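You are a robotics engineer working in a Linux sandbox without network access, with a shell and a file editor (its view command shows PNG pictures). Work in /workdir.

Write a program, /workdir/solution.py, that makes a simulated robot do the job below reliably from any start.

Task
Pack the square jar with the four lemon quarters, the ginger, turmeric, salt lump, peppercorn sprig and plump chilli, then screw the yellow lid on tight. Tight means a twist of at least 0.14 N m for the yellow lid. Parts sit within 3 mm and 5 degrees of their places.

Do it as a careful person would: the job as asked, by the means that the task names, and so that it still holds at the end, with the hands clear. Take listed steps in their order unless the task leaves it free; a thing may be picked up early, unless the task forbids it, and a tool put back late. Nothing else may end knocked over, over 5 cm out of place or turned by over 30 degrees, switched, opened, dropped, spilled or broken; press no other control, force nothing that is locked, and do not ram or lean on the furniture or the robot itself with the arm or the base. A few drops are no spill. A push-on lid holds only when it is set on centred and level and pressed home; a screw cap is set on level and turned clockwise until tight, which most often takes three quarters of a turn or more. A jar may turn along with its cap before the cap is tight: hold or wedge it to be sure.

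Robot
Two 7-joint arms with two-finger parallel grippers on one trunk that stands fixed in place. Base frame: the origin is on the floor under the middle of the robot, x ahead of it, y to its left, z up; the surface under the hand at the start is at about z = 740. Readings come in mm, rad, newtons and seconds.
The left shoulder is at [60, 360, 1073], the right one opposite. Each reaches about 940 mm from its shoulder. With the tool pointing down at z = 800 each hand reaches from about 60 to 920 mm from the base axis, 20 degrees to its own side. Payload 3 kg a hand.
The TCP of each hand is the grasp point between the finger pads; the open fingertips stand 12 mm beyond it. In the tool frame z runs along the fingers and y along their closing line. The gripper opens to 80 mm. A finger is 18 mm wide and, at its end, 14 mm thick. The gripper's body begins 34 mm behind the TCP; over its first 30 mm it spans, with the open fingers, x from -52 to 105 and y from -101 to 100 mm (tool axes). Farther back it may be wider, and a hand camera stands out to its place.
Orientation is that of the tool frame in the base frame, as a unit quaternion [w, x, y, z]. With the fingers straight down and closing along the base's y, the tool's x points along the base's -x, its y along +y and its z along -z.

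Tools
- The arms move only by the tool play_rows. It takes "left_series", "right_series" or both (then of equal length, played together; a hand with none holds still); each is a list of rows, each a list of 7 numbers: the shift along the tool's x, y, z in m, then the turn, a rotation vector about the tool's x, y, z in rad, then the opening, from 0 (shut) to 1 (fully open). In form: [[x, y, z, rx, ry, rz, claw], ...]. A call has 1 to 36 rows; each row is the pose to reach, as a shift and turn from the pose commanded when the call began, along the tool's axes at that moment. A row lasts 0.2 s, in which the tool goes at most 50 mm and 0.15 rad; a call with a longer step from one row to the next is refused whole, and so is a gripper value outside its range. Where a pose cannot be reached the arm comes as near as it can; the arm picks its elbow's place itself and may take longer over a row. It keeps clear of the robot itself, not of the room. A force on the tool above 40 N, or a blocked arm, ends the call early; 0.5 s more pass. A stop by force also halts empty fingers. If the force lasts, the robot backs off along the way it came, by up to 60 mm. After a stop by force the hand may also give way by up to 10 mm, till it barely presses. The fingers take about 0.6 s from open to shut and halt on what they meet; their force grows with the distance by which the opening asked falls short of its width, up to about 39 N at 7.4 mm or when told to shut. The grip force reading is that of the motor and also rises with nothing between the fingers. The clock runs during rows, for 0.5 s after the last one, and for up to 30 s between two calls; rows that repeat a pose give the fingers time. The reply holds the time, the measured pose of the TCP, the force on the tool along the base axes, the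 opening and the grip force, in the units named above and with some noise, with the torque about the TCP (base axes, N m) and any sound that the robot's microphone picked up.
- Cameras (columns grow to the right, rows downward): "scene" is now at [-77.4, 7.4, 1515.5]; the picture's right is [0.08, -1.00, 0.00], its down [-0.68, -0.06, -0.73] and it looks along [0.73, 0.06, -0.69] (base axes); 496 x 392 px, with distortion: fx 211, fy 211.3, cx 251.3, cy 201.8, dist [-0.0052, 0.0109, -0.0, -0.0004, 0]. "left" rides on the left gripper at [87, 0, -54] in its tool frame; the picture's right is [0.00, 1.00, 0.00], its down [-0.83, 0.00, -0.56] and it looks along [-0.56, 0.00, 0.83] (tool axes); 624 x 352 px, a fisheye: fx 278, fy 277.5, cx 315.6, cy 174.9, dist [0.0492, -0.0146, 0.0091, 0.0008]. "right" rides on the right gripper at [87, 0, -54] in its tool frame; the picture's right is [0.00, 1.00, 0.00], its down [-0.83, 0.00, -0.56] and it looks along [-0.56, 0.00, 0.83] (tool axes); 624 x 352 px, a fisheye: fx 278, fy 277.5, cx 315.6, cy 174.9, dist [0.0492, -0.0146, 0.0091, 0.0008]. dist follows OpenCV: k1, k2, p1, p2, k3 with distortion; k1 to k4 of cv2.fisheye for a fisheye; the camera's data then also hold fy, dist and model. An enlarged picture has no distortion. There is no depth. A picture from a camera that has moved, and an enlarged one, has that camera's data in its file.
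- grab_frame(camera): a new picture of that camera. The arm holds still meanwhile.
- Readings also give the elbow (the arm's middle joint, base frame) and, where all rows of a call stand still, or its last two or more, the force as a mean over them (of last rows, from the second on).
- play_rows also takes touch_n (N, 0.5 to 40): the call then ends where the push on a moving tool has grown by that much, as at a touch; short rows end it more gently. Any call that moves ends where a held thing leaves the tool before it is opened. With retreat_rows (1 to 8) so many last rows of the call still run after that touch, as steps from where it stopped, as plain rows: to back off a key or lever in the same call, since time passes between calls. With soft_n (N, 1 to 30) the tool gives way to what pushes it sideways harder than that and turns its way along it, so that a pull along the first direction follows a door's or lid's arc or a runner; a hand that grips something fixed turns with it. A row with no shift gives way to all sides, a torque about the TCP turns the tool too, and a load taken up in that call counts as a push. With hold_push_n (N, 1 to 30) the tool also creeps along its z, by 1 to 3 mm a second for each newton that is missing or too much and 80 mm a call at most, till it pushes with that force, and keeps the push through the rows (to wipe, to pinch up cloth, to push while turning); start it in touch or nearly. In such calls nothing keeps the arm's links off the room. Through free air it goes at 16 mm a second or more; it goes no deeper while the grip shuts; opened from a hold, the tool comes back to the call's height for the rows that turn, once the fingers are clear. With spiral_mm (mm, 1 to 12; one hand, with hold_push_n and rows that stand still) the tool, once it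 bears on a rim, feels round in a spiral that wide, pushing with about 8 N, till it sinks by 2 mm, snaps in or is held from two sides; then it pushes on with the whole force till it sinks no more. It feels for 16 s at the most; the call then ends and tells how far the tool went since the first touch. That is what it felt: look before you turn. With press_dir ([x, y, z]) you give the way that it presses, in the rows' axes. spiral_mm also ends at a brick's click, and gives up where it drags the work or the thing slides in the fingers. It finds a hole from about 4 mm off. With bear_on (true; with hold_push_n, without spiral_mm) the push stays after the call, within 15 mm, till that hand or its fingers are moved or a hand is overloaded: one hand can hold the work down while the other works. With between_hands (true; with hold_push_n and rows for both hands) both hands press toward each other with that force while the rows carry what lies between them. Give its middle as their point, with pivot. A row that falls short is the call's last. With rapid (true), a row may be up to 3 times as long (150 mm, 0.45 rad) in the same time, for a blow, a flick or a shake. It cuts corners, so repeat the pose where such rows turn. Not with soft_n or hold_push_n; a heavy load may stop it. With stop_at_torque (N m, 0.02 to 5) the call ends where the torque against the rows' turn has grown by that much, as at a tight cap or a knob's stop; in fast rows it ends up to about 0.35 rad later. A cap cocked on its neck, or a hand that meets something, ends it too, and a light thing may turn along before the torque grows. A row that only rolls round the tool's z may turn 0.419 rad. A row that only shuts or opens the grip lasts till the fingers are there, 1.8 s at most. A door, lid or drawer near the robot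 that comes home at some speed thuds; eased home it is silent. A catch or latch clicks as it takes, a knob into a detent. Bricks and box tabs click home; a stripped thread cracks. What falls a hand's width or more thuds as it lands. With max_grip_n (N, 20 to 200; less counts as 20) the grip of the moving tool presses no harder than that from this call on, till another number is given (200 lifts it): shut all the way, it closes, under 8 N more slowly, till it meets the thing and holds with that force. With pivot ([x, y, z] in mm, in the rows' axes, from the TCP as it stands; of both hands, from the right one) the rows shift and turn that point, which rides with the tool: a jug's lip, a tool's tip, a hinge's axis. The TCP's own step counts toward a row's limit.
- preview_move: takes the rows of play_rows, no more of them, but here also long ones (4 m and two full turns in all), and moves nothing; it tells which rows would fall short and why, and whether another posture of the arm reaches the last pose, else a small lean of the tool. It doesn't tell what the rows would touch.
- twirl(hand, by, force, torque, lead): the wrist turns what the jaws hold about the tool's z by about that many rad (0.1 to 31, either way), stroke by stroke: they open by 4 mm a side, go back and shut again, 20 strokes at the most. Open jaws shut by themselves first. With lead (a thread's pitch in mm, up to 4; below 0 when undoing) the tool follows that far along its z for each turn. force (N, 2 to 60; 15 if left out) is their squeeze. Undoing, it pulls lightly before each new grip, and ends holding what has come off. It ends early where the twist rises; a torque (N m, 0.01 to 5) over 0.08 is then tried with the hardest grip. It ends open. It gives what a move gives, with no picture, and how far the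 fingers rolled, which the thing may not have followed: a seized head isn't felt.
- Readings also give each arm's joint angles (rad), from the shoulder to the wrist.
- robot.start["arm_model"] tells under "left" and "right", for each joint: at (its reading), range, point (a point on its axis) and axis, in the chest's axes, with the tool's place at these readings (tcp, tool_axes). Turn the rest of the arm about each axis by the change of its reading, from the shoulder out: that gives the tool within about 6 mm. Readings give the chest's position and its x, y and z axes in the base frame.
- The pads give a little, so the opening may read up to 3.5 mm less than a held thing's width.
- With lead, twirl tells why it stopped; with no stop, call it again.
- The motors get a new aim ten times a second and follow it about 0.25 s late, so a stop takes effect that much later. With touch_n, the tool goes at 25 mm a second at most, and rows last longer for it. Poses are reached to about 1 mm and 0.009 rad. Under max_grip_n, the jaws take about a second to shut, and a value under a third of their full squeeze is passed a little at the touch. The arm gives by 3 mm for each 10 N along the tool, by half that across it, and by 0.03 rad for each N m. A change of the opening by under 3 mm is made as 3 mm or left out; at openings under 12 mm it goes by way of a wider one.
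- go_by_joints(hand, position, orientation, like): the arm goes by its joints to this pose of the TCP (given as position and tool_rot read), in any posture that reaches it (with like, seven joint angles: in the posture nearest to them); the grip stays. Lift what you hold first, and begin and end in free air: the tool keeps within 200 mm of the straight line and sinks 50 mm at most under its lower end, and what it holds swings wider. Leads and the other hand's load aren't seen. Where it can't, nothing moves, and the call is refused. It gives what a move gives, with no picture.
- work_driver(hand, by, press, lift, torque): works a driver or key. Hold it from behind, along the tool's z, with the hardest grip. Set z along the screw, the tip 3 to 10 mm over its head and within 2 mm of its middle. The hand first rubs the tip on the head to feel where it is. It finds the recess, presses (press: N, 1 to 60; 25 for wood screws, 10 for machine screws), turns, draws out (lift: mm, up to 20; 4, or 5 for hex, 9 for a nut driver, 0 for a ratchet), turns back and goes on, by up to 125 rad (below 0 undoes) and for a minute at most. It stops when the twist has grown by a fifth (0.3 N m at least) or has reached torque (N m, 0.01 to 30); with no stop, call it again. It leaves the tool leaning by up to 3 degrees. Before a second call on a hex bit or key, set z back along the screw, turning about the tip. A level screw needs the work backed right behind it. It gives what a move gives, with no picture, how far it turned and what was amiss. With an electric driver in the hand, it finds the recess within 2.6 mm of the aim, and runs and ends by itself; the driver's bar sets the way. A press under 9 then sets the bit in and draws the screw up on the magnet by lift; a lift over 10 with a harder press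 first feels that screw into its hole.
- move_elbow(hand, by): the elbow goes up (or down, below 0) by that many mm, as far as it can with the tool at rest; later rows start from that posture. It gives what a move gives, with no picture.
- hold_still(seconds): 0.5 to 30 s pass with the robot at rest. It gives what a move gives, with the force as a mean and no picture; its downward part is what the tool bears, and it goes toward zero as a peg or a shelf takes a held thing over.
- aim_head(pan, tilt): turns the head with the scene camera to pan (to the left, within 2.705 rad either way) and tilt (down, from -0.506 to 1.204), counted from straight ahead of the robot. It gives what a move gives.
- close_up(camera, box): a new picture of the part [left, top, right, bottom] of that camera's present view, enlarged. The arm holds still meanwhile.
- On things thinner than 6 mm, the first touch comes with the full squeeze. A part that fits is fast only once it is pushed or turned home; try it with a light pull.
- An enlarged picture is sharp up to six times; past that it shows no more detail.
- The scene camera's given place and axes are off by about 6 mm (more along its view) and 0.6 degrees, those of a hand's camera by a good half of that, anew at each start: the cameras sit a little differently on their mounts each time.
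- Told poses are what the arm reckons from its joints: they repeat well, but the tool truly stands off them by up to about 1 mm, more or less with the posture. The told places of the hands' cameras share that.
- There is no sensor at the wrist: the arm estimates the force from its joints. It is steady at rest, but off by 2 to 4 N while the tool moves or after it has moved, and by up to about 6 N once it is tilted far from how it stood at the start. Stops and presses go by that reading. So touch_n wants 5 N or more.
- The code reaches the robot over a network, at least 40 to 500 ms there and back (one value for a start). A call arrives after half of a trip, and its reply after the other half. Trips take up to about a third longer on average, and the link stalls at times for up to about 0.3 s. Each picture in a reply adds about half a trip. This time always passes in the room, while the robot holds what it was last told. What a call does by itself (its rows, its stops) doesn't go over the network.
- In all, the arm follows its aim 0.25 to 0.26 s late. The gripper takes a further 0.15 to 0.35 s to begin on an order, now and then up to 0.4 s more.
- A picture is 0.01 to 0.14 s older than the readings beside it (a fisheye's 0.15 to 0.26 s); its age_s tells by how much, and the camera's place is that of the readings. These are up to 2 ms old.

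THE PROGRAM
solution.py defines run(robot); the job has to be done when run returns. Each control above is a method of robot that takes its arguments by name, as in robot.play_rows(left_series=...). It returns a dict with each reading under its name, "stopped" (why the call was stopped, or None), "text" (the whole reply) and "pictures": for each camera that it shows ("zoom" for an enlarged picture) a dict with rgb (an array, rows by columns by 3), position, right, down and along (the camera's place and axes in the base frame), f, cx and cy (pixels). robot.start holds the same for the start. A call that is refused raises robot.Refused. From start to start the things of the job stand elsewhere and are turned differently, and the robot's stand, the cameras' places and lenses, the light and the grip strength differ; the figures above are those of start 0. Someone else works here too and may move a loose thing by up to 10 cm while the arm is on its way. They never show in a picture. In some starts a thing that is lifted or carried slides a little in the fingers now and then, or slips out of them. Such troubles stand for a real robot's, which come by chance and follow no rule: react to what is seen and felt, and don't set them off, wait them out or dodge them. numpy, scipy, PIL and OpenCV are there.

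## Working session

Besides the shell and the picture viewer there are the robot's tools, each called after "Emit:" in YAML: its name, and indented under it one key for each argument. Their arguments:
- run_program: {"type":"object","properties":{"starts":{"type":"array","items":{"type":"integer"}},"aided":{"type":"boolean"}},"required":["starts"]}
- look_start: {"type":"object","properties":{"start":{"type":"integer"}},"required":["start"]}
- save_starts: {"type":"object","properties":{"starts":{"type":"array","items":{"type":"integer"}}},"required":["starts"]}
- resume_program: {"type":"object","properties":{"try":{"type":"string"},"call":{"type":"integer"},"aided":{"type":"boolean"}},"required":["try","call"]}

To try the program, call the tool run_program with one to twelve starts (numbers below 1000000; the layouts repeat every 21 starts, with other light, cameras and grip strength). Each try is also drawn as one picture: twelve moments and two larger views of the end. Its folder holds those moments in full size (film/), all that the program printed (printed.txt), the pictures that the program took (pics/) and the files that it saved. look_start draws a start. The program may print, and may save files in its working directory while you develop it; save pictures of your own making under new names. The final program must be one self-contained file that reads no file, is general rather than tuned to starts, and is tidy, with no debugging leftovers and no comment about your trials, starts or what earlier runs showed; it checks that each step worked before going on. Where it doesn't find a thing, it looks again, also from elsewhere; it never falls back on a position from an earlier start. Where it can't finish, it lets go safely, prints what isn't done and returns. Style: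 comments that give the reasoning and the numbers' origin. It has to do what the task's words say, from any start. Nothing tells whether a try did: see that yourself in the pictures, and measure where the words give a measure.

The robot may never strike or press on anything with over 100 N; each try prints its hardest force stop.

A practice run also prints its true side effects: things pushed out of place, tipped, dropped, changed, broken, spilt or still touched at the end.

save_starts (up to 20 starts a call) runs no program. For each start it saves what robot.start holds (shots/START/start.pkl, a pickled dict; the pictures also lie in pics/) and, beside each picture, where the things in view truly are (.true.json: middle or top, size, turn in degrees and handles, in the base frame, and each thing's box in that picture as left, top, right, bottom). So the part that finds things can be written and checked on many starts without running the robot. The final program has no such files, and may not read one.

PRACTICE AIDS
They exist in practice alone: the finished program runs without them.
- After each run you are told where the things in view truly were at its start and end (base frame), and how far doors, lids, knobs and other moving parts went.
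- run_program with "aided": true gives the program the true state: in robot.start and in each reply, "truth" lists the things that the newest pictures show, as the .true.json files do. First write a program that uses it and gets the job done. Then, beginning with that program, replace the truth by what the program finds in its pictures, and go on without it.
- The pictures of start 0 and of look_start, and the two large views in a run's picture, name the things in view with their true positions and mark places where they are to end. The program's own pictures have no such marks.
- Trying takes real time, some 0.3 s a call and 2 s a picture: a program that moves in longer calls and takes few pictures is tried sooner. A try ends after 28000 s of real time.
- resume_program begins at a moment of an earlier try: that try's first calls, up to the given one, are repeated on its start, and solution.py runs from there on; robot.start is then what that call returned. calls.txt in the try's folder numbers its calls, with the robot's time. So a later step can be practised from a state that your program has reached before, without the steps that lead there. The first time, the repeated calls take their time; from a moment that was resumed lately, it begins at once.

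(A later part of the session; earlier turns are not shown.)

```bash
cd /workdir && cat src/b_vision.py
```

```text
# ---------------------------------------------------------------- seeing

# Each surface's colour is a streak from pale to deep in (log red/green, log green/blue),
# taken relative to the table's, as measured on pictures in many lights.
COLOURS = {
    "pale": ((-0.02, 0.0), (0.06, 0.02)),            # table and white board
    "wood": ((0.26, 0.06), (0.38, 0.23)),            # the floor too
    "lemon": ((0.11, 0.27), (0.22, 1.6)),
    "ginger": ((0.21, 0.26), (0.26, 0.35)),
    "turmeric": ((0.46, 0.45), (0.55, 0.75)),
    "salt": ((0.12, -0.03), (0.19, -0.01)),
    "peppercorn": ((-0.02, 0.27), (-0.12, 0.75)),
    "chilli": ((0.65, -0.03), (1.5, 0.22)),
    "lid": ((0.31, 0.6), (0.40, 1.4)),
}


class View:
    """A picture from a hand's camera, to be read at points in space."""

    def __init__(self, picture, tcp, tool, opening, loaded=False, mount=None, tilt=(0, 0, 0)):
        self.picture, self.tcp, self.tool, self.opening, self.loaded = picture, tcp, tool, opening, loaded
        tilt = Rotation.from_rotvec(tool @ tilt)
        self.axes = tilt.apply([picture[key] for key in ("right", "down", "along")])
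        self.position = picture["position"] if mount is None else tcp + tilt.apply(tool @ mount)
        # In logarithms a shadow shifts all three colours alike; 12 keeps the grain down.
        self.logs = np.log(picture["rgb"].astype(np.float32) + 12)
        self.grey = self.logs.mean(-1)

    def project(self, points):
        x, y, z = np.moveaxis((points - self.position) @ self.axes.T, -1, 0)
        camera, radius = self.picture, np.hypot(x, y) + 1e-9
        angle = np.arctan2(radius, z)
        scale = angle * np.polyval([*camera["dist"][::-1], 1], angle ** 2) / radius
        return np.stack([camera["cx"] + camera["f"] * x * scale, camera["cy"] + camera["fy"] * y * scale], -1)

    def sample(self, points, image):
        pixels = np.moveaxis(self.project(points), -1, 0)[::-1]
        layers = np.moveaxis(np.atleast_3d(image), -1, 0)
        values = np.stack([ndimage.map_coordinates(layer, pixels, order=1, mode="nearest") for layer in layers], -1)
        return values if image.ndim == 3 else values[..., 0]

    def shows(self, points):
        """Whether the points are in the lens's circle and not behind the fingers or their load."""
        pixels, size = self.project(points), np.array(self.grey.shape[::-1])
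        inside = ((pixels > 0) & (pixels < size - 1)).all(-1) & (norm(pixels - size / 2) < 0.49 * size[0])
        eye, ray = (self.position - self.tcp) @ self.tool, (points - self.position) @ self.tool
        ray /= np.maximum(-ray[..., :1], 1e-3)
        if self.loaded:
            return inside & (eye[2] + (eye[0] - 32) * ray[..., 2] > 18)
        between = np.abs(eye[1] + (eye[0] + 9) * ray[..., 1]) < self.opening / 2 - 1
        return inside & (between | (eye[2] + (eye[0] - 9) * ray[..., 2] > 12))

    def crosses(self, points, xy, radius, top):
        """Whether the lines of sight to the points run through a cylinder on the table."""
        slant = (points - self.position)[..., :2] / (self.position[2] - points[..., 2:])
        offset, ray = xy - self.position[:2] - slant * (self.position[2] - top), slant * (top - TABLE)
        along = np.clip((offset * ray).sum(-1) / ((ray ** 2).sum(-1) + 1e-9), 0, 1)
        return norm(offset - along[..., None] * ray) < radius

    @cached_property
    def tints(self):
        """The two colour ratios and the brightness, against the table's. The table is
        the greener half of what is bright but not overexposed."""
        tints = np.dstack([-np.diff(self.logs), self.grey])
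        points = at(grid(AREA, 8), TABLE)
        points = points[self.shows(points)]
        peak = self.sample(points, self.logs.max(-1))
        sound = peak < max(np.log(260), np.percentile(peak, 30) + 1e-3)
        seen = self.sample(points[sound & (peak > np.percentile(peak[sound], 90) - 0.5)], tints)
        return tints - np.median(seen[seen[:, 0] <= np.median(seen[:, 0])], 0)

    @cached_property
    def kinds(self):
        """For each pixel, the number of the nearest of COLOURS."""
        gaps = []
        for pale, deep in np.array(list(COLOURS.values())):
            offset, streak = self.tints[..., :2] - pale, deep - pale
            gaps.append(norm(offset - np.clip(offset @ streak / (streak @ streak), 0, 1)[..., None] * streak))
        return np.argmin(gaps, 0)

    @cached_property
    def yellow(self):
        """0 on table and wood, 1 on the lid in light or shade, and in between at its edge."""
        return np.clip(self.tints[..., 1] / 0.25 - 1, 0, 1)

    def mask(self, *names):
        return np.isin(self.kinds, [list(COLOURS).index(name) for name in names]).astype(np.float32)


def grid(box, step):
    return np.stack(np.meshgrid(np.arange(*box[:2], step), np.arange(*box[2:], step), indexing="ij"), -1)


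def around(xy, half):
    return xy[0] - half, xy[0] + half, xy[1] - half, xy[1] + half


def polish(score, start, size):
    """The maximum of a score near the start, and its value."""
    simplex = start + np.vstack([np.zeros(len(start)), np.diag(np.broadcast_to(size, len(start)))])
    found = optimize.minimize(lambda x: -score(x), start, method="Nelder-Mead",
                              options={"initial_simplex": simplex, "xatol": 0.02, "fatol": 1.0})
    return found.x, -found.fun


# The line along which a black pad meets its grey finger, from the pad's face (tool frame).
PAD = np.array([[8.7, 9.0, 9.5], [8.7, 9.0, -5.0], [-9.3, 9.0, -5.0]])


def find_mount(view):
    """Where a camera sits in the tool's frame, from where it sees its own fingers."""
    edge = np.vstack([np.linspace(a, b, 21)[2:-2] for a, b in zip(PAD, PAD[1:])]) + [0, view.opening / 2, 0]
    edge = np.vstack([edge, edge * [1, -1, 1]])
    outward = np.sign(edge) * [0, 1, 0]

    def contrast(shifts, reach):
        finger, pad = (view.sample(view.tcp + (edge - shifts[..., None, :] + side * outward) @ view.tool.T, view.grey)
                       for side in (reach, -reach))
        return np.minimum(finger - pad, 1.2).mean(-1)

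    shifts = np.stack(combinations(*[np.arange(-14, 14.1)] * 3), -1)
    shift, _ = polish(lambda shift: contrast(shift, 0.4), shifts[contrast(shifts, 0.9).argmax()], 0.4)
    return view.tool.T @ (view.position - view.tcp) + shift


def find_tilt(views, points):
    """How a camera is tilted about the TCP (tool frame), from the places that two views
    from opposite sides give for one point: the right tilt makes them agree."""
    axes = views[0].axes[:2] @ views[0].tool

    def gap(tilt):
        rays = [Rotation.from_rotvec(view.tool @ (tilt @ axes)).apply(p - view.tcp) for view, p in zip(views, points)]
        a, b = (view.tcp + ray * (p[2] - view.tcp[2]) / ray[2] for view, ray, p in zip(views, rays, points))
        return (a - b)[:2]

    return optimize.least_squares(gap, np.zeros(2)).x @ axes


def lid_score(view, middle, axes, reach):
    """How well a lid's outline shows, its lower edge being round `middle`. Its wall is
    always yellow; its top may mirror the room, so at the far edge any step counts."""
    eye = ((view.position - middle) @ axes)[..., None, :2]
    toward, half = azimuth(eye), np.arccos(LID_RADIUS / np.maximum(norm(eye), LID_RADIUS))
    fan = np.linspace(-1, 1, 20)

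    def step(image, angles, height, tilt):
        outward = heading(toward + angles)
        inner, outer = (view.sample(middle[..., None, :] + at((LID_RADIUS + side) * outward, height + side * tilt) @ axes.T, image)
                        for side in (-reach, reach))
        return inner - outer

    near = step(view.yellow, fan * half, 0, -1)
    sides = step(view.yellow, np.sign(fan) * half, np.abs(fan) * LID_HEIGHT, 0)
    far = np.tanh(norm(step(view.logs, np.pi + fan * (np.pi - half), LID_HEIGHT, 1)) / 0.6)
    return (near + sides / 2 + far).mean(-1) / 2.5


def find_lid(view, box, floor):
    """The lid, if it rests at that height: a yellow disc of the right size."""
    cells = grid(box, 2)
    points = at(cells, floor + LID_HEIGHT / 2)
    radius = norm(grid((-40, 41, -40, 41), 2))
    disc = (radius < 26) / (radius < 26).sum() - (radius > 36) / (radius > 36).sum()
    fit = cv2.filter2D(view.sample(points, view.yellow) * view.shows(points), -1, disc, borderType=cv2.BORDER_CONSTANT)
    xy = cells[np.unravel_index(fit.argmax(), fit.shape)]
    for reach in (3, 1):
        xy, score = polish(lambda xy: lid_score(view, at(xy, floor), np.eye(3), reach), xy, reach)
    if fit.max() > 0.5 and score > 0.45:
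        return Thing("lid", xy, floor, 0, 2 * LID_RADIUS, 2 * LID_RADIUS, doubt=1 - score)
    return None


def find_held_lid(view, aim, lean):
    """The lid in the fingers, where it can slide along the pads and tip about their
    line: the middle of its lower edge (tool frame), and the lean that holds it level."""
    def score(slide, tip, reach):
        middle = view.tcp + (aim + np.insert(slide, 1, 0, -1)) @ view.tool.T
        return lid_score(view, middle, view.tool @ tool_axes(0, lean + tip * DEG).T, reach)

    slides = grid((-16, 17, -12, 13), 2.0).reshape(-1, 2)
    tip = max(range(-30, 31, 3), key=lambda tip: score(slides, tip, 1.2).max())
    found, _ = polish(lambda x: score(x[:2], x[2], 0.4), np.r_[slides[score(slides, tip, 1.2).argmax()], tip], 1.5)
    return aim + [found[0], 0, found[1]], lean + found[2] * DEG


def rim_score(view, xy, reach):
    """How well the jar's neck shows at these places, from three arcs: the near rim is
    dark against the mouth, so is the foot of the far wall, and the far rim is the
    last edge before the plain table. The radii are those that fit its pictures best."""
    toward = azimuth(view.position[:2] - xy)[..., None]

    def arc(middle, half, radius, z, sides=(-reach, reach)):
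        outward = heading(toward + (middle + np.linspace(-half, half, 15)) * DEG)
        return np.diff([view.sample(at(xy[..., None, :] + (radius + side) * outward, z), view.grey) for side in sides], axis=0)

    near = np.tanh(-arc(0, 75, 22.7, RIM)[0] / 0.4)
    wall = np.tanh(-arc(180, 55, 21.3, RIM - 12)[0] / 0.6)
    far = np.tanh(np.abs(arc(180, 105, 25.4, RIM, (-reach, reach, reach + 2, reach + 4))) / 0.3)
    return (near + wall / 2 + far[0] - far[1:].mean(0)).mean(-1) / 2.5 * view.shows(at(xy, RIM))


def find_jar(views, known):
    """The open jar. Its neck scores from 0.2, against wood, to 0.8. Other edges score up
    to 0.4 in one view, and less in the mean of several; unless the jar does better than
    that near where it was, the whole table is searched."""
    def score(xy, reach):
        return np.mean([rim_score(view, xy, reach) for view in views], 0)

    for box in [around(known.xy, 30), AREA] if known else [AREA]:
        places = grid(box, 3).reshape(-1, 2)
        starts = places[np.argsort(-score(places, 2))[:5]]
        xy, value = max((polish(lambda xy: score(xy, 1.2), xy, 1.5) for xy in starts), key=lambda found: found[1])
        if value > 0.45 / np.sqrt(len(views)):
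            break
    return Thing("jar", xy, doubt=1 - value) if value > 0.17 else None


def jar_angle(views, xy):
    """The direction of the jar's sides. Its floor, 13 mm up, shows as a dark square
    with round corners, of which each view gives the sides toward it."""
    normals = np.repeat(np.arange(0, 360, 90), 12) + np.tile([0] * 9 + [22.5, 45, 67.5], 4)
    side = np.vstack([np.c_[np.full(9, 13), np.linspace(-13, 13, 9)], np.full((3, 2), 13)])
    core = np.vstack([side @ turn2(quarter * np.pi / 2).T for quarter in range(4)])
    middles = grid(around(xy, 5), 1.0).reshape(-1, 1, 2)

    def contrast(view, angle):
        outward, toward = heading(normals * DEG + angle), view.position[:2] - xy
        weights = np.clip(3 * (outward @ toward / norm(toward) - 0.1), 0, 1)
        inner, outer = (view.sample(at(middles + core @ turn2(angle).T + radius * outward, TABLE + 13), view.grey)
                        for radius in (10.8, 13.2))
        return np.average(np.tanh((outer - inner) / 0.6), 1, weights).max()

    return max(np.arange(0, 90, 3) * DEG, key=lambda angle: sum(contrast(view, angle) for view in views))


def find_boards(views, known):
    """The dark and the white board, each by the step in shade along its outline.
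    The white one is only a sixth brighter than the table."""
    cells = grid(AREA, 2)
    points = at(cells, TABLE + BOARD_THICK)
    weights = np.array([view.shows(points) for view in views]) + 1e-9
    wood = np.average([view.sample(points, view.mask("wood")) for view in views], 0, weights)
    white = np.average([view.sample(points, view.mask("pale", "salt") * view.tints[..., 2]) for view in views], 0, weights)
    along = np.linspace(-0.85, 0.85, 8)
    edge = np.vstack([np.c_[np.full(8, side), along][:, ::order] for side in (-1, 1) for order in (-1, 1)])
    outward = np.where(np.abs(edge) == 1, edge, 0)
    boards = []
    for name, shade in (("dark board", wood / 0.5), ("white board", white / 0.08)):
        def contrast(xy, angle, reach):
            inner, outer = ((xy[..., None, :] + (edge * BOARD_HALF + side * outward) @ turn2(angle).T - cells[0, 0]) / 2
                            for side in (-reach, reach))
            inner, outer = (ndimage.map_coordinates(shade, np.moveaxis(p, -1, 0), order=1, mode="nearest") for p in (inner, outer))
            return np.tanh(inner - outer).mean(-1) - (World(boards=boards).board_gap(xy) < BOARD_HALF[1] - 5)

        starts = [(b.xy, b.angle) for b in known if b.name == name and contrast(b.xy, b.angle, 5) > 0.5]
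        if not starts:
            places = cells[40:-40:4, 40:-40:4].reshape(-1, 2)
            starts = [(places[contrast(places, angle, 7).argmax()], angle) for angle in np.arange(0, 180, 5) * DEG]
        xy, angle = max(starts, key=lambda start: contrast(*start, 7))
        found, score = polish(lambda x: contrast(x[:2], x[2] * DEG, 3), np.r_[xy, angle / DEG], 3)
        if score > 0.5:
            boards.append(Thing(name, found[:2], TABLE, found[2] * DEG, doubt=1 - score))
    return boards


def blobs(share):
    """The patches where the share is over a half, without slivers under 7 mm."""
    mask = (ndimage.gaussian_filter(share, 2) > 0.5).astype(np.uint8)
    labels, count = ndimage.label(cv2.morphologyEx(mask, cv2.MORPH_OPEN, cv2.getStructuringElement(cv2.MORPH_ELLIPSE, (7, 7))))
    return [labels == label for label in range(1, count + 1)]


def find_pieces(view, box, world):
    """The pieces in the box; doubtful where seen at a slant or partly hidden."""
    cells = grid(box, 1.0)
    points = at(cells, TABLE + BOARD_THICK + 8)
    slants = (cells - view.position[:2]) / (view.position[2] - points[..., 2:])
    clear = view.shows(points) & ~view.crosses(points, world.jar.xy, JAR_CORNER + 2, RIM + 8)
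    clear &= (cells + (BOARD_THICK + 8) * slants > TABLE_CORNER).all(-1)    # the floor has their colours too
    if world.lid:
        clear &= ~view.crosses(points, world.lid.xy, LID_RADIUS + 3, world.lid.floor + LID_HEIGHT)
    shares = {name: view.sample(points, view.mask(name)) * clear for name in COLOURS}
    shares["lemon"] += shares["lid"]
    # Shade and glare tint the pale surfaces, so there a piece must differ from its
    # surroundings as well. On wood, whose sheen is as pink, salt must be brighter.
    tints = np.clip(view.sample(points, view.tints) * 80 + 128, 0, 255).astype(np.uint8)
    apart = (tints - cv2.medianBlur(tints, 51).astype(np.float32)) / 80
    dark = World(boards=[b for b in world.boards if b.name == "dark board"]).board_gap(cells + 8 * slants) < -4
    salt = np.where(dark, (shares["salt"] + shares["pale"] + shares["wood"]) * (apart[..., 2] > 0.25),
                    shares["salt"] * (apart[..., 0] > 0.05))
    shares = {name: share * (dark | (norm(apart[..., :2]) > 0.2)) for name, share in shares.items()} | {"salt": salt}
    found = []
    for blob in blobs(shares["salt"]) + blobs(sum(shares[name] for name in WANTED if name != "salt")):
        # The sprig is all edge, and on wood its edges blur to the colour of lemon or ginger.
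        name = max(WANTED, key=lambda name: shares[name][blob].sum() * (3 if name == "peppercorn" else 1))
        length, width = SIZES[name]
        fill = blob.sum() / (length * width)
        if not 0.3 < fill < 2.2 or blob[[0, -1]].any() or blob[:, [0, -1]].any():
            continue
        # Seen at a slant, a piece seems stretched that way, and farther off if it lies lower.
        xy, slant = cells[blob].mean(0), slants[blob].mean(0)
        floor = float(world.floor(xy + 8 * slant))
        axis = np.linalg.eigh(np.cov(cells[blob].T) - 12 * np.outer(slant, slant))[1][:, 1]
        hidden = (ndimage.binary_dilation(blob, iterations=3) & ~clear).any()
        found.append(Thing(name, xy + slant * (TABLE + BOARD_THICK - floor), floor, azimuth(axis), length, width,
                           doubt=norm(slant) + 2 * hidden + 4 * abs(np.log(fill)) ** 2))
    return found


def surest(things):
    return min(filter(None, things), key=lambda thing: thing.doubt, default=None)


def see_world(views, old):
    """All that the views show. Of the old world it keeps only the jar's turn."""
    world = World(boards=find_boards(views, old.boards))
    lid = surest(find_lid(view, AREA, floor) for view in views for floor in (TABLE, CAPPED))
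    world.capped = lid is not None and lid.floor == CAPPED
    if lid and not world.capped:
        world.lid = surest(find_lid(view, around(lid.xy, 60), float(world.floor(lid.xy))) for view in views)
    world.jar = Thing("jar", lid.xy) if world.capped else find_jar(views, old.jar)
    if world.jar is None:
        raise Trouble("the jar is not in sight")
    for piece in sorted((p for view in views for p in find_pieces(view, AREA, world)), key=lambda p: p.doubt):
        if all(norm(piece.xy - other.xy) > (22 if piece.name == other.name else 12) for other in world.pieces):
            world.pieces.append(piece)
    return world


def see_again(view, thing, world):
    """The thing in a close view, if it is within 8 mm of where it was seen before."""
    if thing.name in WANTED:
        found = [piece for piece in find_pieces(view, around(thing.xy, 45), world) if piece.name == thing.name]
    elif thing.name == "lid" or world.capped:
        found = [find_lid(view, around(thing.xy, 60), CAPPED if world.capped else thing.floor)]
    else:
        found = [find_jar([view], thing)]
    return surest(seen for seen in found if seen and norm(seen.xy - thing.xy) < 8)
```

```bash
cd /workdir && cat src/c_plan.py
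```

```text
# ---------------------------------------------------------------- reach and room

def box_points(x, y, z, step=12):
    ticks = [np.linspace(a, b, int(np.ceil((b - a) / step)) + 1) for a, b in (x, y, z)]
    points = np.stack(combinations(*ticks), -1)
    return points[((points == points.min(0)) | (points == points.max(0))).any(1)]


# The hand in its own frame, as the other hand's camera shows it: body, the box on
# its back, camera, the camera's bracket, and the wrist's last link with its handle.
HAND_POINTS = np.vstack([
    box_points((-21, 21), (-103, 103), (-107, -34), 15),
    box_points((-53, -28), (-16, 16), (-80, -42)),
    box_points((72, 108), (-15, 15), (-78, -47)),
    box_points((28, 72), (-5, 5), (-95, -72)),
    box_points((-44, 44), (-88, 60), (-165, -107), 30)])


def finger_points(opening):
    """The fingers' ends, 14 mm thick, and their knuckles, 25 mm thick."""
    one = np.vstack([box_points((-9, 9), (0, 14), (-7, 12), 9),
                     box_points((-10, 10), (14, 25), (-34, -22))]) + [0, opening / 2, 0]
    return np.vstack([one, one * [1, -1, 1]])


class Arm:
    """Kinematics of one arm, for many postures at once."""

    # Elbow up and half bent, wrist straight: far from every limit.
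    EASY = np.array([0.0, 0.7, 0.0, 1.5, 0.0, 0.7, -0.8])
    STRETCHED = 0.56    # the elbow is straight at 0.47; this leaves 1 mm of reach

    def __init__(self, name, reading):
        self.name, model = name, reading["arm_model"][name]
        chest, axes = np.array(reading["chest position"]), np.array(reading["chest axes"])
        self.zero = np.array(model["at"])
        self.low, self.high = np.array(model["range"]).T + [[0.04], [-0.04]]
        self.low[3] = self.STRETCHED
        self.points = np.array(model["point"]) @ axes + chest
        self.axes = np.array(model["axis"]) @ axes
        self.axes /= norm(self.axes)[:, None]
        self.cross = np.cross(np.eye(3), self.axes[:, None])
        self.tcp = np.array(model["tcp"]) @ axes + chest
        self.tool = (np.array(model["tool_axes"]) @ axes).T
        self.shoulder = self.points[0, :2]
        self.mirror = np.sign(self.axes[0, 2])

    def forward(self, q):
        """TCP, tool axes, and each joint's point and axis."""
        rot, shift = np.tile(np.eye(3), (len(q), 1, 1)), np.zeros((len(q), 3))
        points, axes = np.empty((2, len(q), 7, 3))
        for i, k in enumerate(self.cross):
            angle = (q[:, i] - self.zero[i])[:, None, None]
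            points[:, i], axes[:, i] = rot @ self.points[i] + shift, rot @ self.axes[i]
            rot = rot @ (np.eye(3) + np.sin(angle) * k + (1 - np.cos(angle)) * k @ k)
            shift = points[:, i] - rot @ self.points[i]
        return rot @ self.tcp + shift, rot @ self.tool, points, axes

    def solve(self, p, rot, q, steps):
        """Least joint motion toward the poses, which is how the robot follows rows.
        Gives the postures and what is left of the error (300 mm count as 1 rad)."""
        q, free = q.copy(), np.ones(q.shape)
        for _ in range(steps):
            here, tool, points, axes = self.forward(q)
            twist = Rotation.from_matrix(rot @ tool.transpose(0, 2, 1)).as_rotvec()
            error = np.hstack([(p - here) / 300, twist])
            jac = np.dstack([np.cross(axes, here[:, None] - points) / 300, axes]) * free[..., None]
            gram = jac.transpose(0, 2, 1) @ jac + 1e-3 * np.eye(6)
            step = (jac @ np.linalg.solve(gram, error[..., None]))[..., 0]
            q += step * np.minimum(1, 0.3 / (np.abs(step).max(1, keepdims=True) + 1e-9))
            free = np.where((q < self.low) | (q > self.high), 0.2, 1.0)
            q = np.clip(q, self.low, self.high)
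        return q, 300 * norm(error)

    def strain(self, q):
        """Grows near the joints' limits, at full stretch and with the elbow swung out."""
        room = np.minimum(q - self.low, self.high - q)
        return (np.maximum(1 - room / 0.35, 0) ** 2).sum(1) + 0.3 * q[:, 2] ** 2 + 0.1 * q[:, 4] ** 2

    def posture(self, p, rot):
        """An elbow-up posture for each pose and its strain (infinite out of reach)."""
        toward = azimuth(p[:, :2] - self.shoulder)
        sideways = (rot[:, :2, 2] * heading(toward + np.pi / 2)).sum(1)
        q = np.tile(self.EASY, (len(p), 1))
        q[:, 0] = self.mirror * toward
        # Fingers that point ahead at more than 70 degrees need the forearm rolled over.
        q[:, 4] = np.where(rot[:, 2, 2] > -np.cos(70 * DEG), np.copysign(2, self.mirror * sideways), 0)
        _, tool, _, axes = self.forward(q)
        rest = tool.transpose(0, 2, 1) @ rot
        roll = np.arctan2(rest[:, 1, 0] - rest[:, 0, 1], rest[:, 0, 0] + rest[:, 1, 1])
        q[:, 6] += roll * (axes[:, 6] * tool[:, :, 2]).sum(1)
        q, error = self.solve(p, rot, np.clip(q, self.low, self.high), 45)
        return q, np.where(error < 0.5, self.strain(q), np.inf)

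    def follow(self, p, rot, q, shift):
        """The postures after a straight shift of the tool, and whether it gets there."""
        good = np.ones(len(q), bool)
        for part in np.linspace(0, 1, 5)[1:]:
            q, error = self.solve(p + part * shift, rot, q, 8)
            good &= error < 1
        return q, good

    def link_points(self, q):
        """The undersides of the forearm and wrist: 60 mm round their axes, and the
        wrist's housing, which stands out 130 mm to one side."""
        _, tool, points, axes = self.forward(q)
        elbow, wrist = points[:, 3], points[:, 5]
        middles = [wrist, wrist + 70 * self.mirror * axes[:, 5], points[:, 6] - 100 * tool[:, :, 2],
                   0.8 * wrist + 0.2 * elbow, 0.6 * wrist + 0.4 * elbow]
        ring = heading(np.arange(8) * np.pi / 4)
        shell = np.vstack([at(60 * ring, 0), at(42 * ring, -42), [[0, 0, -60]]])
        return (np.stack(middles, 1)[:, :, None] + shell).reshape(len(q), -1, 3)


@dataclass
class Pose:
    """One way to place a hand, with the posture that it is approached in from above."""
    hand: str
    p: np.ndarray
    facing: float
    lean: float
    q: np.ndarray
    cost: float
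    low: np.ndarray      # where hand and arm are lower than the jar's top
    opening: float       # of the fingers on the way down

    @property
    def rot(self):
        return tool_axes(self.facing, self.lean)

    @property
    def above(self):
        return at(self.p[:2], TRANSIT)

    def clears(self, spots, slack):
        """Whether the jar could stand at these places; 5 mm for errors of sight."""
        return cKDTree(self.low).query(spots)[0] > JAR_CORNER + 5 + slack


def place_hand(arm, world, p, facing, lean, cost, opening=0.0, target=None):
    """Of the given poses, those that the arm reaches from above without touching
    anything that lies on the table, the best first."""
    p, rot = np.broadcast_to(p, (len(facing), 3)), tool_axes(facing, lean)
    opening = np.broadcast_to(opening, len(facing))
    q, strain = arm.posture(p, rot)
    high, good = arm.follow(p, rot, q, (TRANSIT - p[:, 2:]) * UP)
    links, poses = arm.link_points(q), []
    for i in np.flatnonzero(good & np.isfinite(strain)):
        body = np.vstack([HAND_POINTS @ rot[i].T + p[i], links[i]])
        fingers = finger_points(opening[i]) @ rot[i].T + p[i]
        low = body[body[:, 2] < TABLE + BOARD_THICK + PIECE_HEIGHT + 3]
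        if ((low[:, 2] < world.height(low[:, :2], 6) + 3).any()
                or (fingers[:, 2] < world.height(fingers[:, :2], 2, ignore=target)).any()):
            continue
        points = np.vstack([body, fingers])
        low = points[points[:, 2] < RIM + 4, :2]
        poses.append(Pose(arm.name, p[i], facing[i], lean[i], high[i], cost[i] + strain[i], low, opening[i]))
    return sorted(poses, key=lambda pose: pose.cost)


def piece_grips(arm, world, piece, cramped):
    """Grips across a piece's middle, with the fingertips just over what it lies on.

    Closing fingers square up a piece that is askew. The more the hand leans now, the
    more upright the piece can be let go; a lump fits any way. Where it is cramped or
    far off, the grips have less room to spare, and may be higher and more askew."""
    lump = piece.length < 30
    if cramped:
        askew, spare, leans, lifts = 48, 8, (0, 15, 30, 45, 60), (1.5, 6, BOARD_THICK + 0.5)
    else:
        askew, spare, leans, lifts = 24, 22, (10, 20, 30, 40), (1.5,)
    turns = np.array([turn for turn in range(-180, 180, 12) if lump or abs(wrap(turn, 180)) <= askew])
    turn, lean, lift = combinations(turns * DEG, np.array(leans) * DEG, lifts)
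    skew = np.abs(wrap(turn, np.pi))
    cost = (skew / (60 * DEG if lump else 18 * DEG)) ** 2 + ((lean - (15 if lump else 30) * DEG) / (15 * DEG)) ** 2
    cost += lift + np.abs(piece.xy[1] - arm.shoulder[1]) / 300     # each arm keeps to its side if it can
    opening = piece.width + spare + (0 if lump else 0.8 * (piece.length - piece.width) * np.sin(skew))
    p = at(piece.xy, piece.floor + lift + tip_drop(lean))
    return place_hand(arm, world, p, piece.angle + turn, lean, cost, opening, piece)


def lid_grips(arm, world):
    """Grips across the lid, leaning only for reach. The lid clings to an opening pad if
    its top edge is 9, 15 or 21 mm from the fingertips, so the TCP (12) is always put
    level with that edge."""
    facing, lean = combinations(np.arange(0, 360, 15) * DEG, np.array([0, 12, -12, 24, -24]) * DEG)
    p = at(world.lid.xy, world.lid.floor + LID_HEIGHT)
    return place_hand(arm, world, p, facing, lean, np.abs(lean) / (6 * DEG), 2 * LID_RADIUS + 13, world.lid)


def neck_grips(arm, world, spot):
    """Grips on the jar's neck or tight lid from above, that reach the spot as well. The
    neck is 19 mm high; the fingertips stay 3 mm over the shoulder."""
    toward = azimuth(world.jar.xy - arm.shoulder)
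    facing, lean = combinations(toward + np.array([150, 180, 210]) * DEG, np.array([0, -12, -24, -36]) * DEG)
    z = SEATED - PITCH + LID_HEIGHT if world.capped else RIM - 16 + tip_drop(lean)
    here, there = (place_hand(arm, world, at(xy, z), facing, lean, np.abs(lean) / (12 * DEG), 76)
                   for xy in (world.jar.xy, spot))
    return [pose for pose in here if (pose.facing, pose.lean) in [(p.facing, p.lean) for p in there]]


def mouth_poses(arm, world, load):
    """Poses that hold a piece upright over the mouth, fingertips 4 mm over the rim."""
    turn, lean = combinations(np.arange(-45, 46, 15) * DEG, np.array([-20, -30, -40, -50]) * DEG)
    facing = azimuth(world.jar.xy - arm.shoulder) + np.pi + turn
    tilt = load.lean - lean
    cost = (load.thing.length * np.cos(tilt) / 10) ** 2 + (turn / (45 * DEG)) ** 2 + (lean / (50 * DEG)) ** 2
    p = at(world.jar.xy - (tool_axes(facing, lean) @ load.aim)[:, :2], RIM + 4 + tip_drop(lean))
    return place_hand(arm, world, p, facing, lean, cost)


def lid_on_poses(arm, world, load):
    """Poses in which the lid rests level on the thread."""
    facing = np.arange(0, 360, 30) * DEG
    lean = np.full(len(facing), load.lean)
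    p = at(world.jar.xy, SEATED) - tool_axes(facing, lean) @ load.aim
    return place_hand(arm, world, p, facing, lean, np.abs(wrap(facing - load.pose.facing)), load.pose.opening)


BACK_OFF = 45.0     # from holding the jar to having the fingertips 15 mm clear of it


def side_grip(spots, facing):
    """The holding hand lies almost level, so that the lid and the other hand stay free
    above it. 68 mm up, its back clears a board; 13 mm short of the jar's axis, its
    camera clears the turning hand."""
    return at(spots - 13 * heading(facing), TABLE + 68), 87 * DEG


def holding_facings(jar):
    """Toward the sides of the jar that the right arm can get at, and how far askew. Up
    to 14 degrees the jar fits between the open fingers, which then square it up."""
    side, skew = combinations(jar.angle + np.arange(4) * np.pi / 2, np.array([0, -7, -14]) * DEG)
    facing = wrap(side + skew)
    fit = np.abs(facing - 60 * DEG) < 65 * DEG
    return facing[fit], np.abs(skew[fit])


def holding_poses(arm, world, spot):
    """Poses that are BACK_OFF short of holding the jar at the spot."""
    facing, skew = holding_facings(world.jar)
    p, lean = side_grip(spot, facing)
    poses = place_hand(arm, world, p - at(BACK_OFF * heading(facing), 0), facing, np.full(len(facing), lean),
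                       np.abs(facing - np.pi / 2) + skew / (5 * DEG), 80)
    return [pose for pose in poses
            if arm.follow(pose.above[None], pose.rot[None], pose.q[None], p[facing == pose.facing] - pose.above)[1][0]]


def grips_by_spot(arms, world, things, spots, slack, cramped):
    """For each thing in turn its grips, each with the spots at which the jar would be
    out of the way and could then be filled or closed, even if it stood `slack` off."""
    def reaches(arm, p, facing, lean):
        p = p + at((12 + slack) * heading(azimuth(spots - arm.shoulder)), 0)     # 12 mm to spare
        return arm.posture(p, tool_axes(np.broadcast_to(facing, len(p)), lean))[1] < 2

    left, right = arms["left"], arms["right"]
    fills = {arm: reaches(arm, at(spots, RIM + 20), azimuth(arm.shoulder - spots), -50 * DEG) for arm in (left, right)}
    for thing in things:
        if thing is world.lid:
            closes = reaches(left, at(spots, RIM), azimuth(left.shoulder - spots), 0)
            closes &= np.any([reaches(right, side_grip(spots, facing)[0], facing, 87 * DEG)
                              for facing in holding_facings(world.jar)[0]], 0)
            options = [(pose, closes) for pose in lid_grips(left, world)]
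        else:
            options = [(pose, fills[arm]) for arm in fills for pose in piece_grips(arm, world, thing, cramped)]
        yield [(pose, usable & pose.clears(spots, slack)) for pose, usable in options]


def choose_grip(arms, world, thing, cramped):
    """The best grip on a thing with the jar where it stands, if there is one."""
    if thing is world.lid and not holding_poses(arms["right"], world, world.jar.xy):
        return None
    options, = grips_by_spot(arms, world, [thing], world.jar.xy[None], 0, cramped)
    return min((pose for pose, free in options if free[0]), key=lambda pose: pose.cost, default=None)


def choose_spot(arms, world, things, cramped):
    """A new spot for a jar that is in the way of the first thing, or out of reach. It
    serves as many of the things, in their order, as any spot does, and is near and
    over clear table if it can be."""
    slack = 3.0      # how exactly the jar is set down and seen again
    spots = np.stack(combinations(np.arange(600.0, 880, 8), np.arange(-60.0, 400, 8)), -1)
    spots = spots[world.height(spots, JAR_CORNER + 8) == TABLE]
    served, going = np.zeros(len(spots)), np.ones(len(spots), bool)
    for options in grips_by_spot(arms, world, things, spots, slack, cramped):
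        going &= np.any([free for _, free in options] + [np.zeros_like(going)], 0)
        served += going
    order = np.argsort(norm(spots - world.jar.xy) + 20 * (path_height(world, spots) - TABLE) - 100 * served)
    for spot in spots[order[served[order] > 0][:120]]:
        nearby = spot + slack * heading(np.arange(4) * np.pi / 2) if things[0] is world.lid else []
        if (all(holding_poses(arms["right"], world, xy) for xy in nearby)
                and any(neck_grips(arm, world, spot) for arm in arms.values())):
            return spot
    return None


def path_height(world, spots):
    """The highest thing that the jar passes over on its way to each spot."""
    path = np.linspace(np.broadcast_to(world.jar.xy, np.shape(spots)), spots, 20)
    return world.height(path, JAR_CORNER).max(0)
```

```bash
cd /workdir && sed -n 1,420p src/d_job.py
```

```text
# ---------------------------------------------------------------- moving

@dataclass
class Load:
    """What a hand holds, and how it was gripped."""
    thing: Thing
    pose: Pose
    aim: np.ndarray      # in the tool's frame, the point that has to meet the mouth's middle
    lean: float          # the lean at which it lies as it lay on the table


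class Hand:
    """One arm and its camera. Each move is checked against the pose read afterwards."""

    def __init__(self, job, name):
        self.job, self.name, self.arm = job, name, Arm(name, job.reading)
        self.opening, self.station = 80.0, None
        self.mount, self.tilt = None, np.zeros(3)
        self.mount = find_mount(self.view(job.reading))

    def read(self, what):
        return np.array(self.job.reading[f"{self.name}_{what}"], float)

    @property
    def p(self):
        return self.read("position")

    @property
    def rot(self):
        return Rotation.from_quat(self.read("tool_rot"), scalar_first=True).as_matrix()

    @property
    def width(self):
        return float(self.read("gripper_width"))

    @property
    def holds(self):
        """Empty fingers either bear no force or have shut on each other."""
        return self.read("gripper_force") > 2 and self.width > 4

    @property
    def loaded(self):
        return self.job.load is not None and self.job.load.pose.hand == self.name

    def view(self, reply):
        return View(reply["pictures"][self.name], self.p, self.rot, self.width, self.loaded, self.mount, self.tilt)

    def look(self):
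        return self.view(self.job.call("grab_frame", camera=self.name))

    def play(self, steps, **limits):
        """Plays rows of shift (mm) and turn in the tool's frame; tells if they were stopped."""
        rows = [[*(np.array(step[:3]) / 1000).tolist(), *map(float, step[3:]), self.opening / 80] for step in steps]
        return bool(self.job.call("play_rows", **{f"{self.name}_series": rows}, **limits)["stopped"])

    def step_to(self, p, rot):
        return np.r_[self.rot.T @ (p - self.p), Rotation.from_matrix(self.rot.T @ rot).as_rotvec()]

    def slide(self, p, rot=None, step=30.0, **limits):
        """Goes straight to a pose; tells if a touch stopped it."""
        self.station = None
        whole = self.step_to(p, self.rot if rot is None else rot)
        count = int(min(max(norm(whole[:3]) / step, norm(whole[3:]) / 0.12), 35)) + 1
        if self.play(np.linspace(0, whole, count + 1)[1:], **limits):
            return True
        if norm(p - self.p) > 6:
            raise Trouble(f"the {self.name} arm fell short")
        return False

    def lower(self, p, rot=None, early=0.0):
        """Goes slowly to a pose that should be free, or nearly so: a touch may end the
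        move that much early. 8 N is twice the force's error."""
        start = self.p
        if not self.slide(p, rot, touch_n=8):
            return
        if norm(self.p - p) > early:
            self.slide(start, step=10)
            raise Trouble(f"the {self.name} hand touched something")
        self.slide(self.p + 1.5 * UP)

    def rise(self):
        if self.p[2] < TRANSIT - 5:
            self.slide(at(self.p[:2], TRANSIT))

    def travel(self, p, rot, like=None):
        """Goes by the joints, high over everything. The robot refuses some such moves
        with a load; rows then trace the same way."""
        self.rise()
        self.station = None
        q = self.arm.posture(p[None], rot[None])[0] if like is None else like[None]
        q = self.arm.solve(p[None], rot[None], q, 20)[0][0]
        quat = Rotation.from_matrix(rot).as_quat(scalar_first=True)
        try:
            self.job.call("go_by_joints", hand=self.name, position=p.tolist(), orientation=quat.tolist(), like=q.tolist())
        except Trouble:
            start = self.read("joint angles")
            way = self.arm.forward(np.linspace(start, q, int(np.abs(q - start).max() / 0.6) + 2)[1:-1])
            for pose in [*zip(*way[:2]), (p, rot)]:
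                if self.slide(*pose):
                    break
        if norm(self.step_to(p, rot) / [10, 10, 10, 0.1, 0.1, 0.1]) > 1:
            raise Trouble(f"the {self.name} arm did not arrive")

    def grip(self, opening, force=20):
        """20 N is the gentlest grip there is; 200 lifts the limit."""
        self.opening = float(np.clip(opening, 0, 80))
        self.play([np.zeros(6)], max_grip_n=force)

    def pinch(self):
        """Even the gentlest grip can crush the soft pieces. They are 14 to 15 mm thick
        and the squeeze grows by 4 N a mm, so asking for 11.5 holds them with about 12 N."""
        self.grip(11.5)
        if self.read("gripper_force") < 5:
            self.grip(8.5)       # caught by a thin end


# ---------------------------------------------------------------- the job

# TCP, facing and lean of each hand where it waits, out of the other's way, where it
# sees the whole table from in front, and where it sees behind the jar.
STATIONS = {
    ("left", "wait"): ((480, 520, 1080), 125, -15), ("right", "wait"): ((480, -330, 1080), 225, -15),
    ("left", "front"): ((605, 270, 1100), 180, -5), ("right", "front"): ((605, -50, 1100), 180, -5),
    ("left", "over"): ((710, 270, 1040), 10, 20), ("right", "over"): ((710, -40, 1040), 0, 20),
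}

# Within this turn the hand on the lid clears the camera of the hand that holds the jar.
STROKE = 80 * DEG
MOST_TURN = 720 * DEG    # a lid that is still loose by then has not taken the thread


class Job:
    def __init__(self, robot):
        self.robot, self.reading, self.load = robot, robot.start, None
        self.hands = {name: Hand(self, name) for name in HANDS}
        self.arms = {name: hand.arm for name, hand in self.hands.items()}
        self.world = World()
        self.packed = Counter()
        self.home = None         # where the jar stood before it was set aside
        self.turned, self.tight = 0.0, False
        self.target, self.setbacks = None, []

    @property
    def jar_aside(self):
        """Up to 50 mm counts as in its place; 10 of them are left for errors of sight."""
        return self.home is not None and bool(norm(self.world.jar.xy - self.home) > 40)

    @property
    def lid_top(self):
        """Its height on the jar; it sinks as it is turned."""
        return SEATED + LID_HEIGHT - PITCH * min(self.turned / (2 * np.pi), 1)

    def call(self, control, **arguments):
        try:
            reply = getattr(self.robot, control)(**arguments)
        except self.robot.Refused as refusal:
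            raise Trouble(f"{control} was refused: {refusal}") from None
        if "left_position" in reply:
            self.reading = reply
        return reply

    def send(self, name, station):
        hand = self.take(name) if station == "over" else self.hands[name]
        if hand.station != station:
            p, facing, lean = STATIONS[name, station]
            hand.travel(np.array(p, float), tool_axes(facing * DEG, lean * DEG))
            hand.station = station
        return hand

    def take(self, name):
        """The hand that works next, with the other one out of its way."""
        self.send(HANDS[name == "left"], "wait")
        return self.hands[name]

    def approach(self, pose):
        hand = self.take(pose.hand)
        hand.travel(pose.above, pose.rot, pose.q)
        return hand

    def look_from(self, station):
        """A view from each hand, first from the one that is over the table."""
        views = {}
        for name in sorted(HANDS, key=lambda name: self.hands[name].station == "wait"):
            hand = self.send(name, station)
            if not hand.loaded and hand.opening < 80:
                hand.grip(80)        # out of the picture's middle
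            views[name] = hand.look()
        return [views[name] for name in HANDS]

    def calibrate(self):
        """Measures each camera's tilt on the lid. If the cameras then disagree on the
        lid's place, it was moved meanwhile."""
        for _ in range(3):
            tilts, places = [], []
            for views in zip(self.look_from("over"), self.look_from("front")):
                lids = [find_lid(view, AREA, TABLE) for view in views]
                if all(lids):
                    tilts.append(find_tilt(views, [at(lid.xy, TABLE + LID_HEIGHT / 2) for lid in lids]))
                    places.append((lids[0].xy + lids[1].xy) / 2)
            if len(tilts) == 2 and norm(np.array(tilts)).max() < 1.5 * DEG and norm(places[0] - places[1]) < 6:
                self.hands["left"].tilt, self.hands["right"].tilt = tilts
                return

    def failures(self, thing):
        """How often something has gone wrong with this thing at this place."""
        return sum(old.name == thing.name and norm(old.xy - thing.xy) < 8 for old in self.setbacks)

    def survey(self):
        """Looks at the table from in front; also from behind if that leaves something
        unseen, if the jar is at a new place, and before the jar is closed."""
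        old, views = self.world, []
        for station in ("front", "over"):
            views += self.look_from(station)
            try:
                world = see_world(views, old)
            except Trouble:
                if station == "over":
                    raise
                continue
            world.pieces = [piece for piece in world.pieces
                            if self.failures(piece) < (5 if self.packed[piece.name] < WANTED[piece.name] else 2)]
            out = Counter(thing.name for thing in world.pieces + [self.load and self.load.thing] if thing)
            known = old.jar is not None and norm(world.jar.xy - old.jar.xy) < 10
            world.jar.angle = old.jar.angle if known else jar_angle(views, world.jar.xy)
            if known and (self.load or world.capped or world.lid and out) and all(
                    out[name] + self.packed[name] >= count for name, count in WANTED.items()):
                break
        self.world = world

    def confirm(self, view, thing):
        """Where a close view shows the thing. If it is missed a second time at a place
        where the survey has shown it again since, the survey is believed."""
        self.target = thing
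        seen = see_again(view, thing, self.world)
        if seen is None and not self.failures(thing):
            raise Trouble(f"the {thing.name} is no longer there")
        return seen or thing

    def check_load(self):
        if self.load and not self.hands[self.load.pose.hand].holds:
            name, self.load = self.load.thing.name, None
            raise Trouble(f"the {name} slipped out")

    def fetch(self, thing, pose):
        """Picks up a piece or the lid, after a last look from close by."""
        hand = self.approach(pose)
        hand.grip(pose.opening)
        hand.lower(pose.p + 70 * UP, pose.rot)
        seen = self.confirm(hand.look(), thing)
        p = at(seen.xy, pose.p[2])
        hand.slide(p + 30 * UP, pose.rot)
        # A board that was not seen is felt; after a miss, so is one that is not there.
        deeper = BOARD_THICK * (self.failures(thing) > 1)
        hand.lower(p - deeper * UP, pose.rot, early=deeper + BOARD_THICK + 1)
        floor = thing.floor + BOARD_THICK * round((hand.p[2] - p[2]) / BOARD_THICK)
        if thing.name == "lid":
            hand.grip(0, 200)
            aim = at(hand.p[:2], floor)
        else:
            hand.pinch()
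            # Most of the way from the middle to the end that will hang down.
            aim = at(hand.p[:2] + heading(pose.facing) * (thing.length - thing.width) / 3, floor + 8)
        if not (hand.holds and 0.5 * thing.width < hand.width < thing.width + 12):
            raise Trouble(f"the fingers missed the {thing.name}")
        self.load = Load(thing, pose, hand.rot.T @ (aim - hand.p), pose.lean)
        hand.rise()
        self.check_load()

    def put_back(self):
        """Lays the load down where it came from."""
        pose = self.load.pose
        hand = self.approach(pose)
        hand.slide(pose.p, pose.rot, touch_n=6)
        self.load = None
        hand.grip(pose.opening)
        hand.rise()

    def drop_in(self):
        """Lets the piece go end first into the jar."""
        jar = self.world.jar
        poses = mouth_poses(self.arms[self.load.pose.hand], self.world, self.load)
        if not poses:
            return self.put_back()
        pose = poses[self.failures(jar) % len(poses)]
        hand = self.take(pose.hand)
        # Less leant, the camera sees into the mouth; drawn back, the arm still reaches.
        hand.travel(pose.above + at(50 * heading(pose.facing), 0), tool_axes(pose.facing, -25 * DEG), pose.q)
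        self.check_load()
        p = pose.p + at(self.confirm(hand.look(), jar).xy - jar.xy, 0)
        hand.slide(p + 35 * UP, pose.rot)
        hand.lower(p, pose.rot)
        self.check_load()
        self.packed[self.load.thing.name] += 1
        self.load = None
        hand.grip(hand.width + 16)
        hand.rise()

    def move_jar(self, spot):
        """Carries the jar by its neck, only just clear of what is on the way."""
        world = self.world
        poses = [pose for arm in self.arms.values() for pose in neck_grips(arm, world, spot)]
        if not poses:
            raise Trouble("no hand can move the jar")
        pose = min(poses, key=lambda pose: pose.cost)
        hand = self.approach(pose)
        hand.grip(pose.opening)
        p = at(self.confirm(hand.look(), world.jar).xy, pose.p[2])
        hand.slide(p + 35 * UP, pose.rot)
        hand.lower(p, pose.rot)
        hand.grip(0, 200)
        if self.home is None:
            self.home = world.jar.xy
        lift = path_height(world, spot) - TABLE + 6
        try:
            for goal, step in ((p + lift * UP, 5), (at(spot, p[2] + lift), 15)):
                if not hand.holds:
                    raise Trouble("the jar is not in the fingers")
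                hand.slide(goal, step=step)
        finally:
            hand.lower(at(hand.p[:2], p[2] - 1), early=np.inf)
        hand.grip(pose.opening)
        hand.rise()
        world.jar.xy = spot

    def set_lid(self):
        """Sets the lid on the neck, level even if it has slid in the fingers."""
        world, load, hand = self.world, self.load, self.hands["left"]
        aim, lean = find_held_lid(hand.look(), load.aim, load.lean)
        if norm(aim - load.aim) > 4.5 or abs(lean - load.lean) > 4 * DEG:    # more than the fit's error
            load.aim, load.lean = aim, lean
        poses = lid_on_poses(hand.arm, world, load)
        if not poses:
            return self.put_back()
        pose = poses[0]
        self.approach(pose)
        self.check_load()
        p = pose.p + at(self.confirm(hand.look(), world.jar).xy - world.jar.xy, 0)
        hand.slide(p + 40 * UP, pose.rot)
        hand.lower(p + 16 * UP, pose.rot)
        self.seat(hand, p, pose.rot)
        self.load = None
        hand.grip(pose.opening)
        hand.rise()

    def seat(self, hand, p, rot):
        """Lowers the lid till it rests on the thread, as it should with the TCP at p. It
        has 2 mm of play; farther off it lands on the rim, 9 higher, and is felt into place."""
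        if not hand.slide(p - 6 * UP, rot, step=1.0, touch_n=6):
            raise Trouble("the lid found no neck to rest on")
        if hand.p[2] > p[2] + 3.5:
            hand.play([np.zeros(6)] * 5, hold_push_n=8, spiral_mm=7, press_dir=(-UP @ rot).tolist())
        if hand.p[2] > p[2] + 6.5:
            raise Trouble("the lid does not go over the rim")
        self.turned = 0.0

    def stroke(self, hand):
        """Grips the lid and turns it, 10 degrees a second so that a stop comes in time.
        Tells how far it went before it came up firm, or None. 0.35 N m is twice the
        error of the torque that is read, and well over the 0.14 that is asked."""
        hand.grip(0)
        if abs(hand.width - 2 * LID_RADIUS) > 4:
            raise Trouble("the fingers missed the lid")
        idle = hand.read("ft_torque")[2]
        for angle in np.arange(10, STROKE / DEG + 1, 10) * DEG:
            stopped = hand.play([[0, 0, 0, 0, 0, min(i, 5) * 2 * DEG] for i in range(1, 8)], stop_at_torque=0.45)
            self.turned += 10 * DEG
            if stopped or hand.read("ft_torque")[2] - idle > 0.35:
                return angle
        return None

    def screw(self):
        """One hand holds the jar; the other turns the lid till it comes up firm, and
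        does so at once again with a fresh grip."""
        world, hand = self.world, self.hands["left"]
        holds = holding_poses(self.arms["right"], world, world.jar.xy)
        if not holds:
            raise Trouble("the jar cannot be held where it stands")
        hold, holder = holds[0], self.approach(holds[0])
        before = hold.p + at(self.confirm(holder.look(), world.jar).xy - world.jar.xy, 0)
        holder.lower(before, hold.rot)
        try:
            holder.lower(before + at(BACK_OFF * heading(hold.facing), 0), hold.rot)
            holder.grip(0, 200)
            if not 2 * JAR_HALF - 5 < holder.width < 2 * JAR_CORNER:
                raise Trouble("the fingers missed the jar")
            start = tool_axes(hold.facing + STROKE / 2)
            hand.travel(at(world.jar.xy, TRANSIT), start)
            hand.grip(74)
            xy = self.confirm(hand.look(), world.jar).xy
            hand.lower(at(xy, self.lid_top), start)
            was_firm = False
            while not self.tight and self.turned < MOST_TURN:
                firm = self.stroke(hand)
                self.tight, was_firm = was_firm and firm is not None and firm < 25 * DEG, firm is not None
                hand.grip(74)
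                hand.slide(at(xy, self.lid_top), start)
        finally:
            hand.grip(80)
            self.send("left", "wait")
            holder.grip(80)
            holder.slide(before, hold.rot, step=10)
            holder.rise()

    def go_for(self, things):
        """Picks up the first of these things, or else makes room for that."""
        self.target = things[0]
        for cramped in (False, True):
            if pose := choose_grip(self.arms, self.world, things[0], cramped):
                return self.fetch(things[0], pose)
            if (spot := choose_spot(self.arms, self.world, things, cramped)) is not None:
                return self.move_jar(spot)
        raise Trouble(f"no grip reaches the {things[0].name}")

    def step(self):
        """Looks, and does whatever comes next; tells when nothing is left."""
        self.target = None
        self.survey()
        self.check_load()
```

```bash
cd /workdir && sed -n '421,$p' src/d_job.py
```

```text
        world = self.world
        if self.tight:
            if not self.jar_aside:
                return True
            self.move_jar(self.home)
        elif world.capped:
            if self.turned >= MOST_TURN:
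                return True
            self.screw()
        elif self.load is None:
            things = sorted(world.pieces, key=lambda piece: (self.failures(piece) > 1, list(WANTED).index(piece.name), piece.xy[0]))
            things += [world.lid] if world.lid else []
            if not things:
                raise Trouble("the lid is not in sight")
            self.go_for(things)
        if self.load:
            self.set_lid() if self.load.thing.name == "lid" else self.drop_in()
        return False

    def attempt(self, action, *arguments):
        """Does a step. After trouble, fingers with no load open and both hands rise."""
        try:
            return action(*arguments)
        except Trouble as trouble:
            print("Trouble:", trouble)
        self.setbacks += [self.target] if self.target else []
        for hand in self.hands.values():
            with suppress(Trouble):
                if not hand.loaded and hand.opening < hand.width + 10:
                    hand.grip(hand.width + 16)
                hand.rise()
        return False

    def work(self):
        self.attempt(self.calibrate)
        for _ in range(40):          # a job without trouble takes about 15 steps
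            if self.attempt(self.step):
                break
        if self.load:
            self.attempt(self.put_back)
        for name in HANDS:
            self.attempt(self.send, name, "wait")
        undone = [f"{count} {name} not seen to go in" for name, count in (Counter(WANTED) - self.packed).items()]
        undone += ["the lid is not tight"] * (not self.tight) + ["the jar is not back in its place"] * self.jar_aside
        print("Not done: " + "; ".join(undone) if undone else "The jar is packed and its lid is tight.")


def run(robot):
    Job(robot).work()
```

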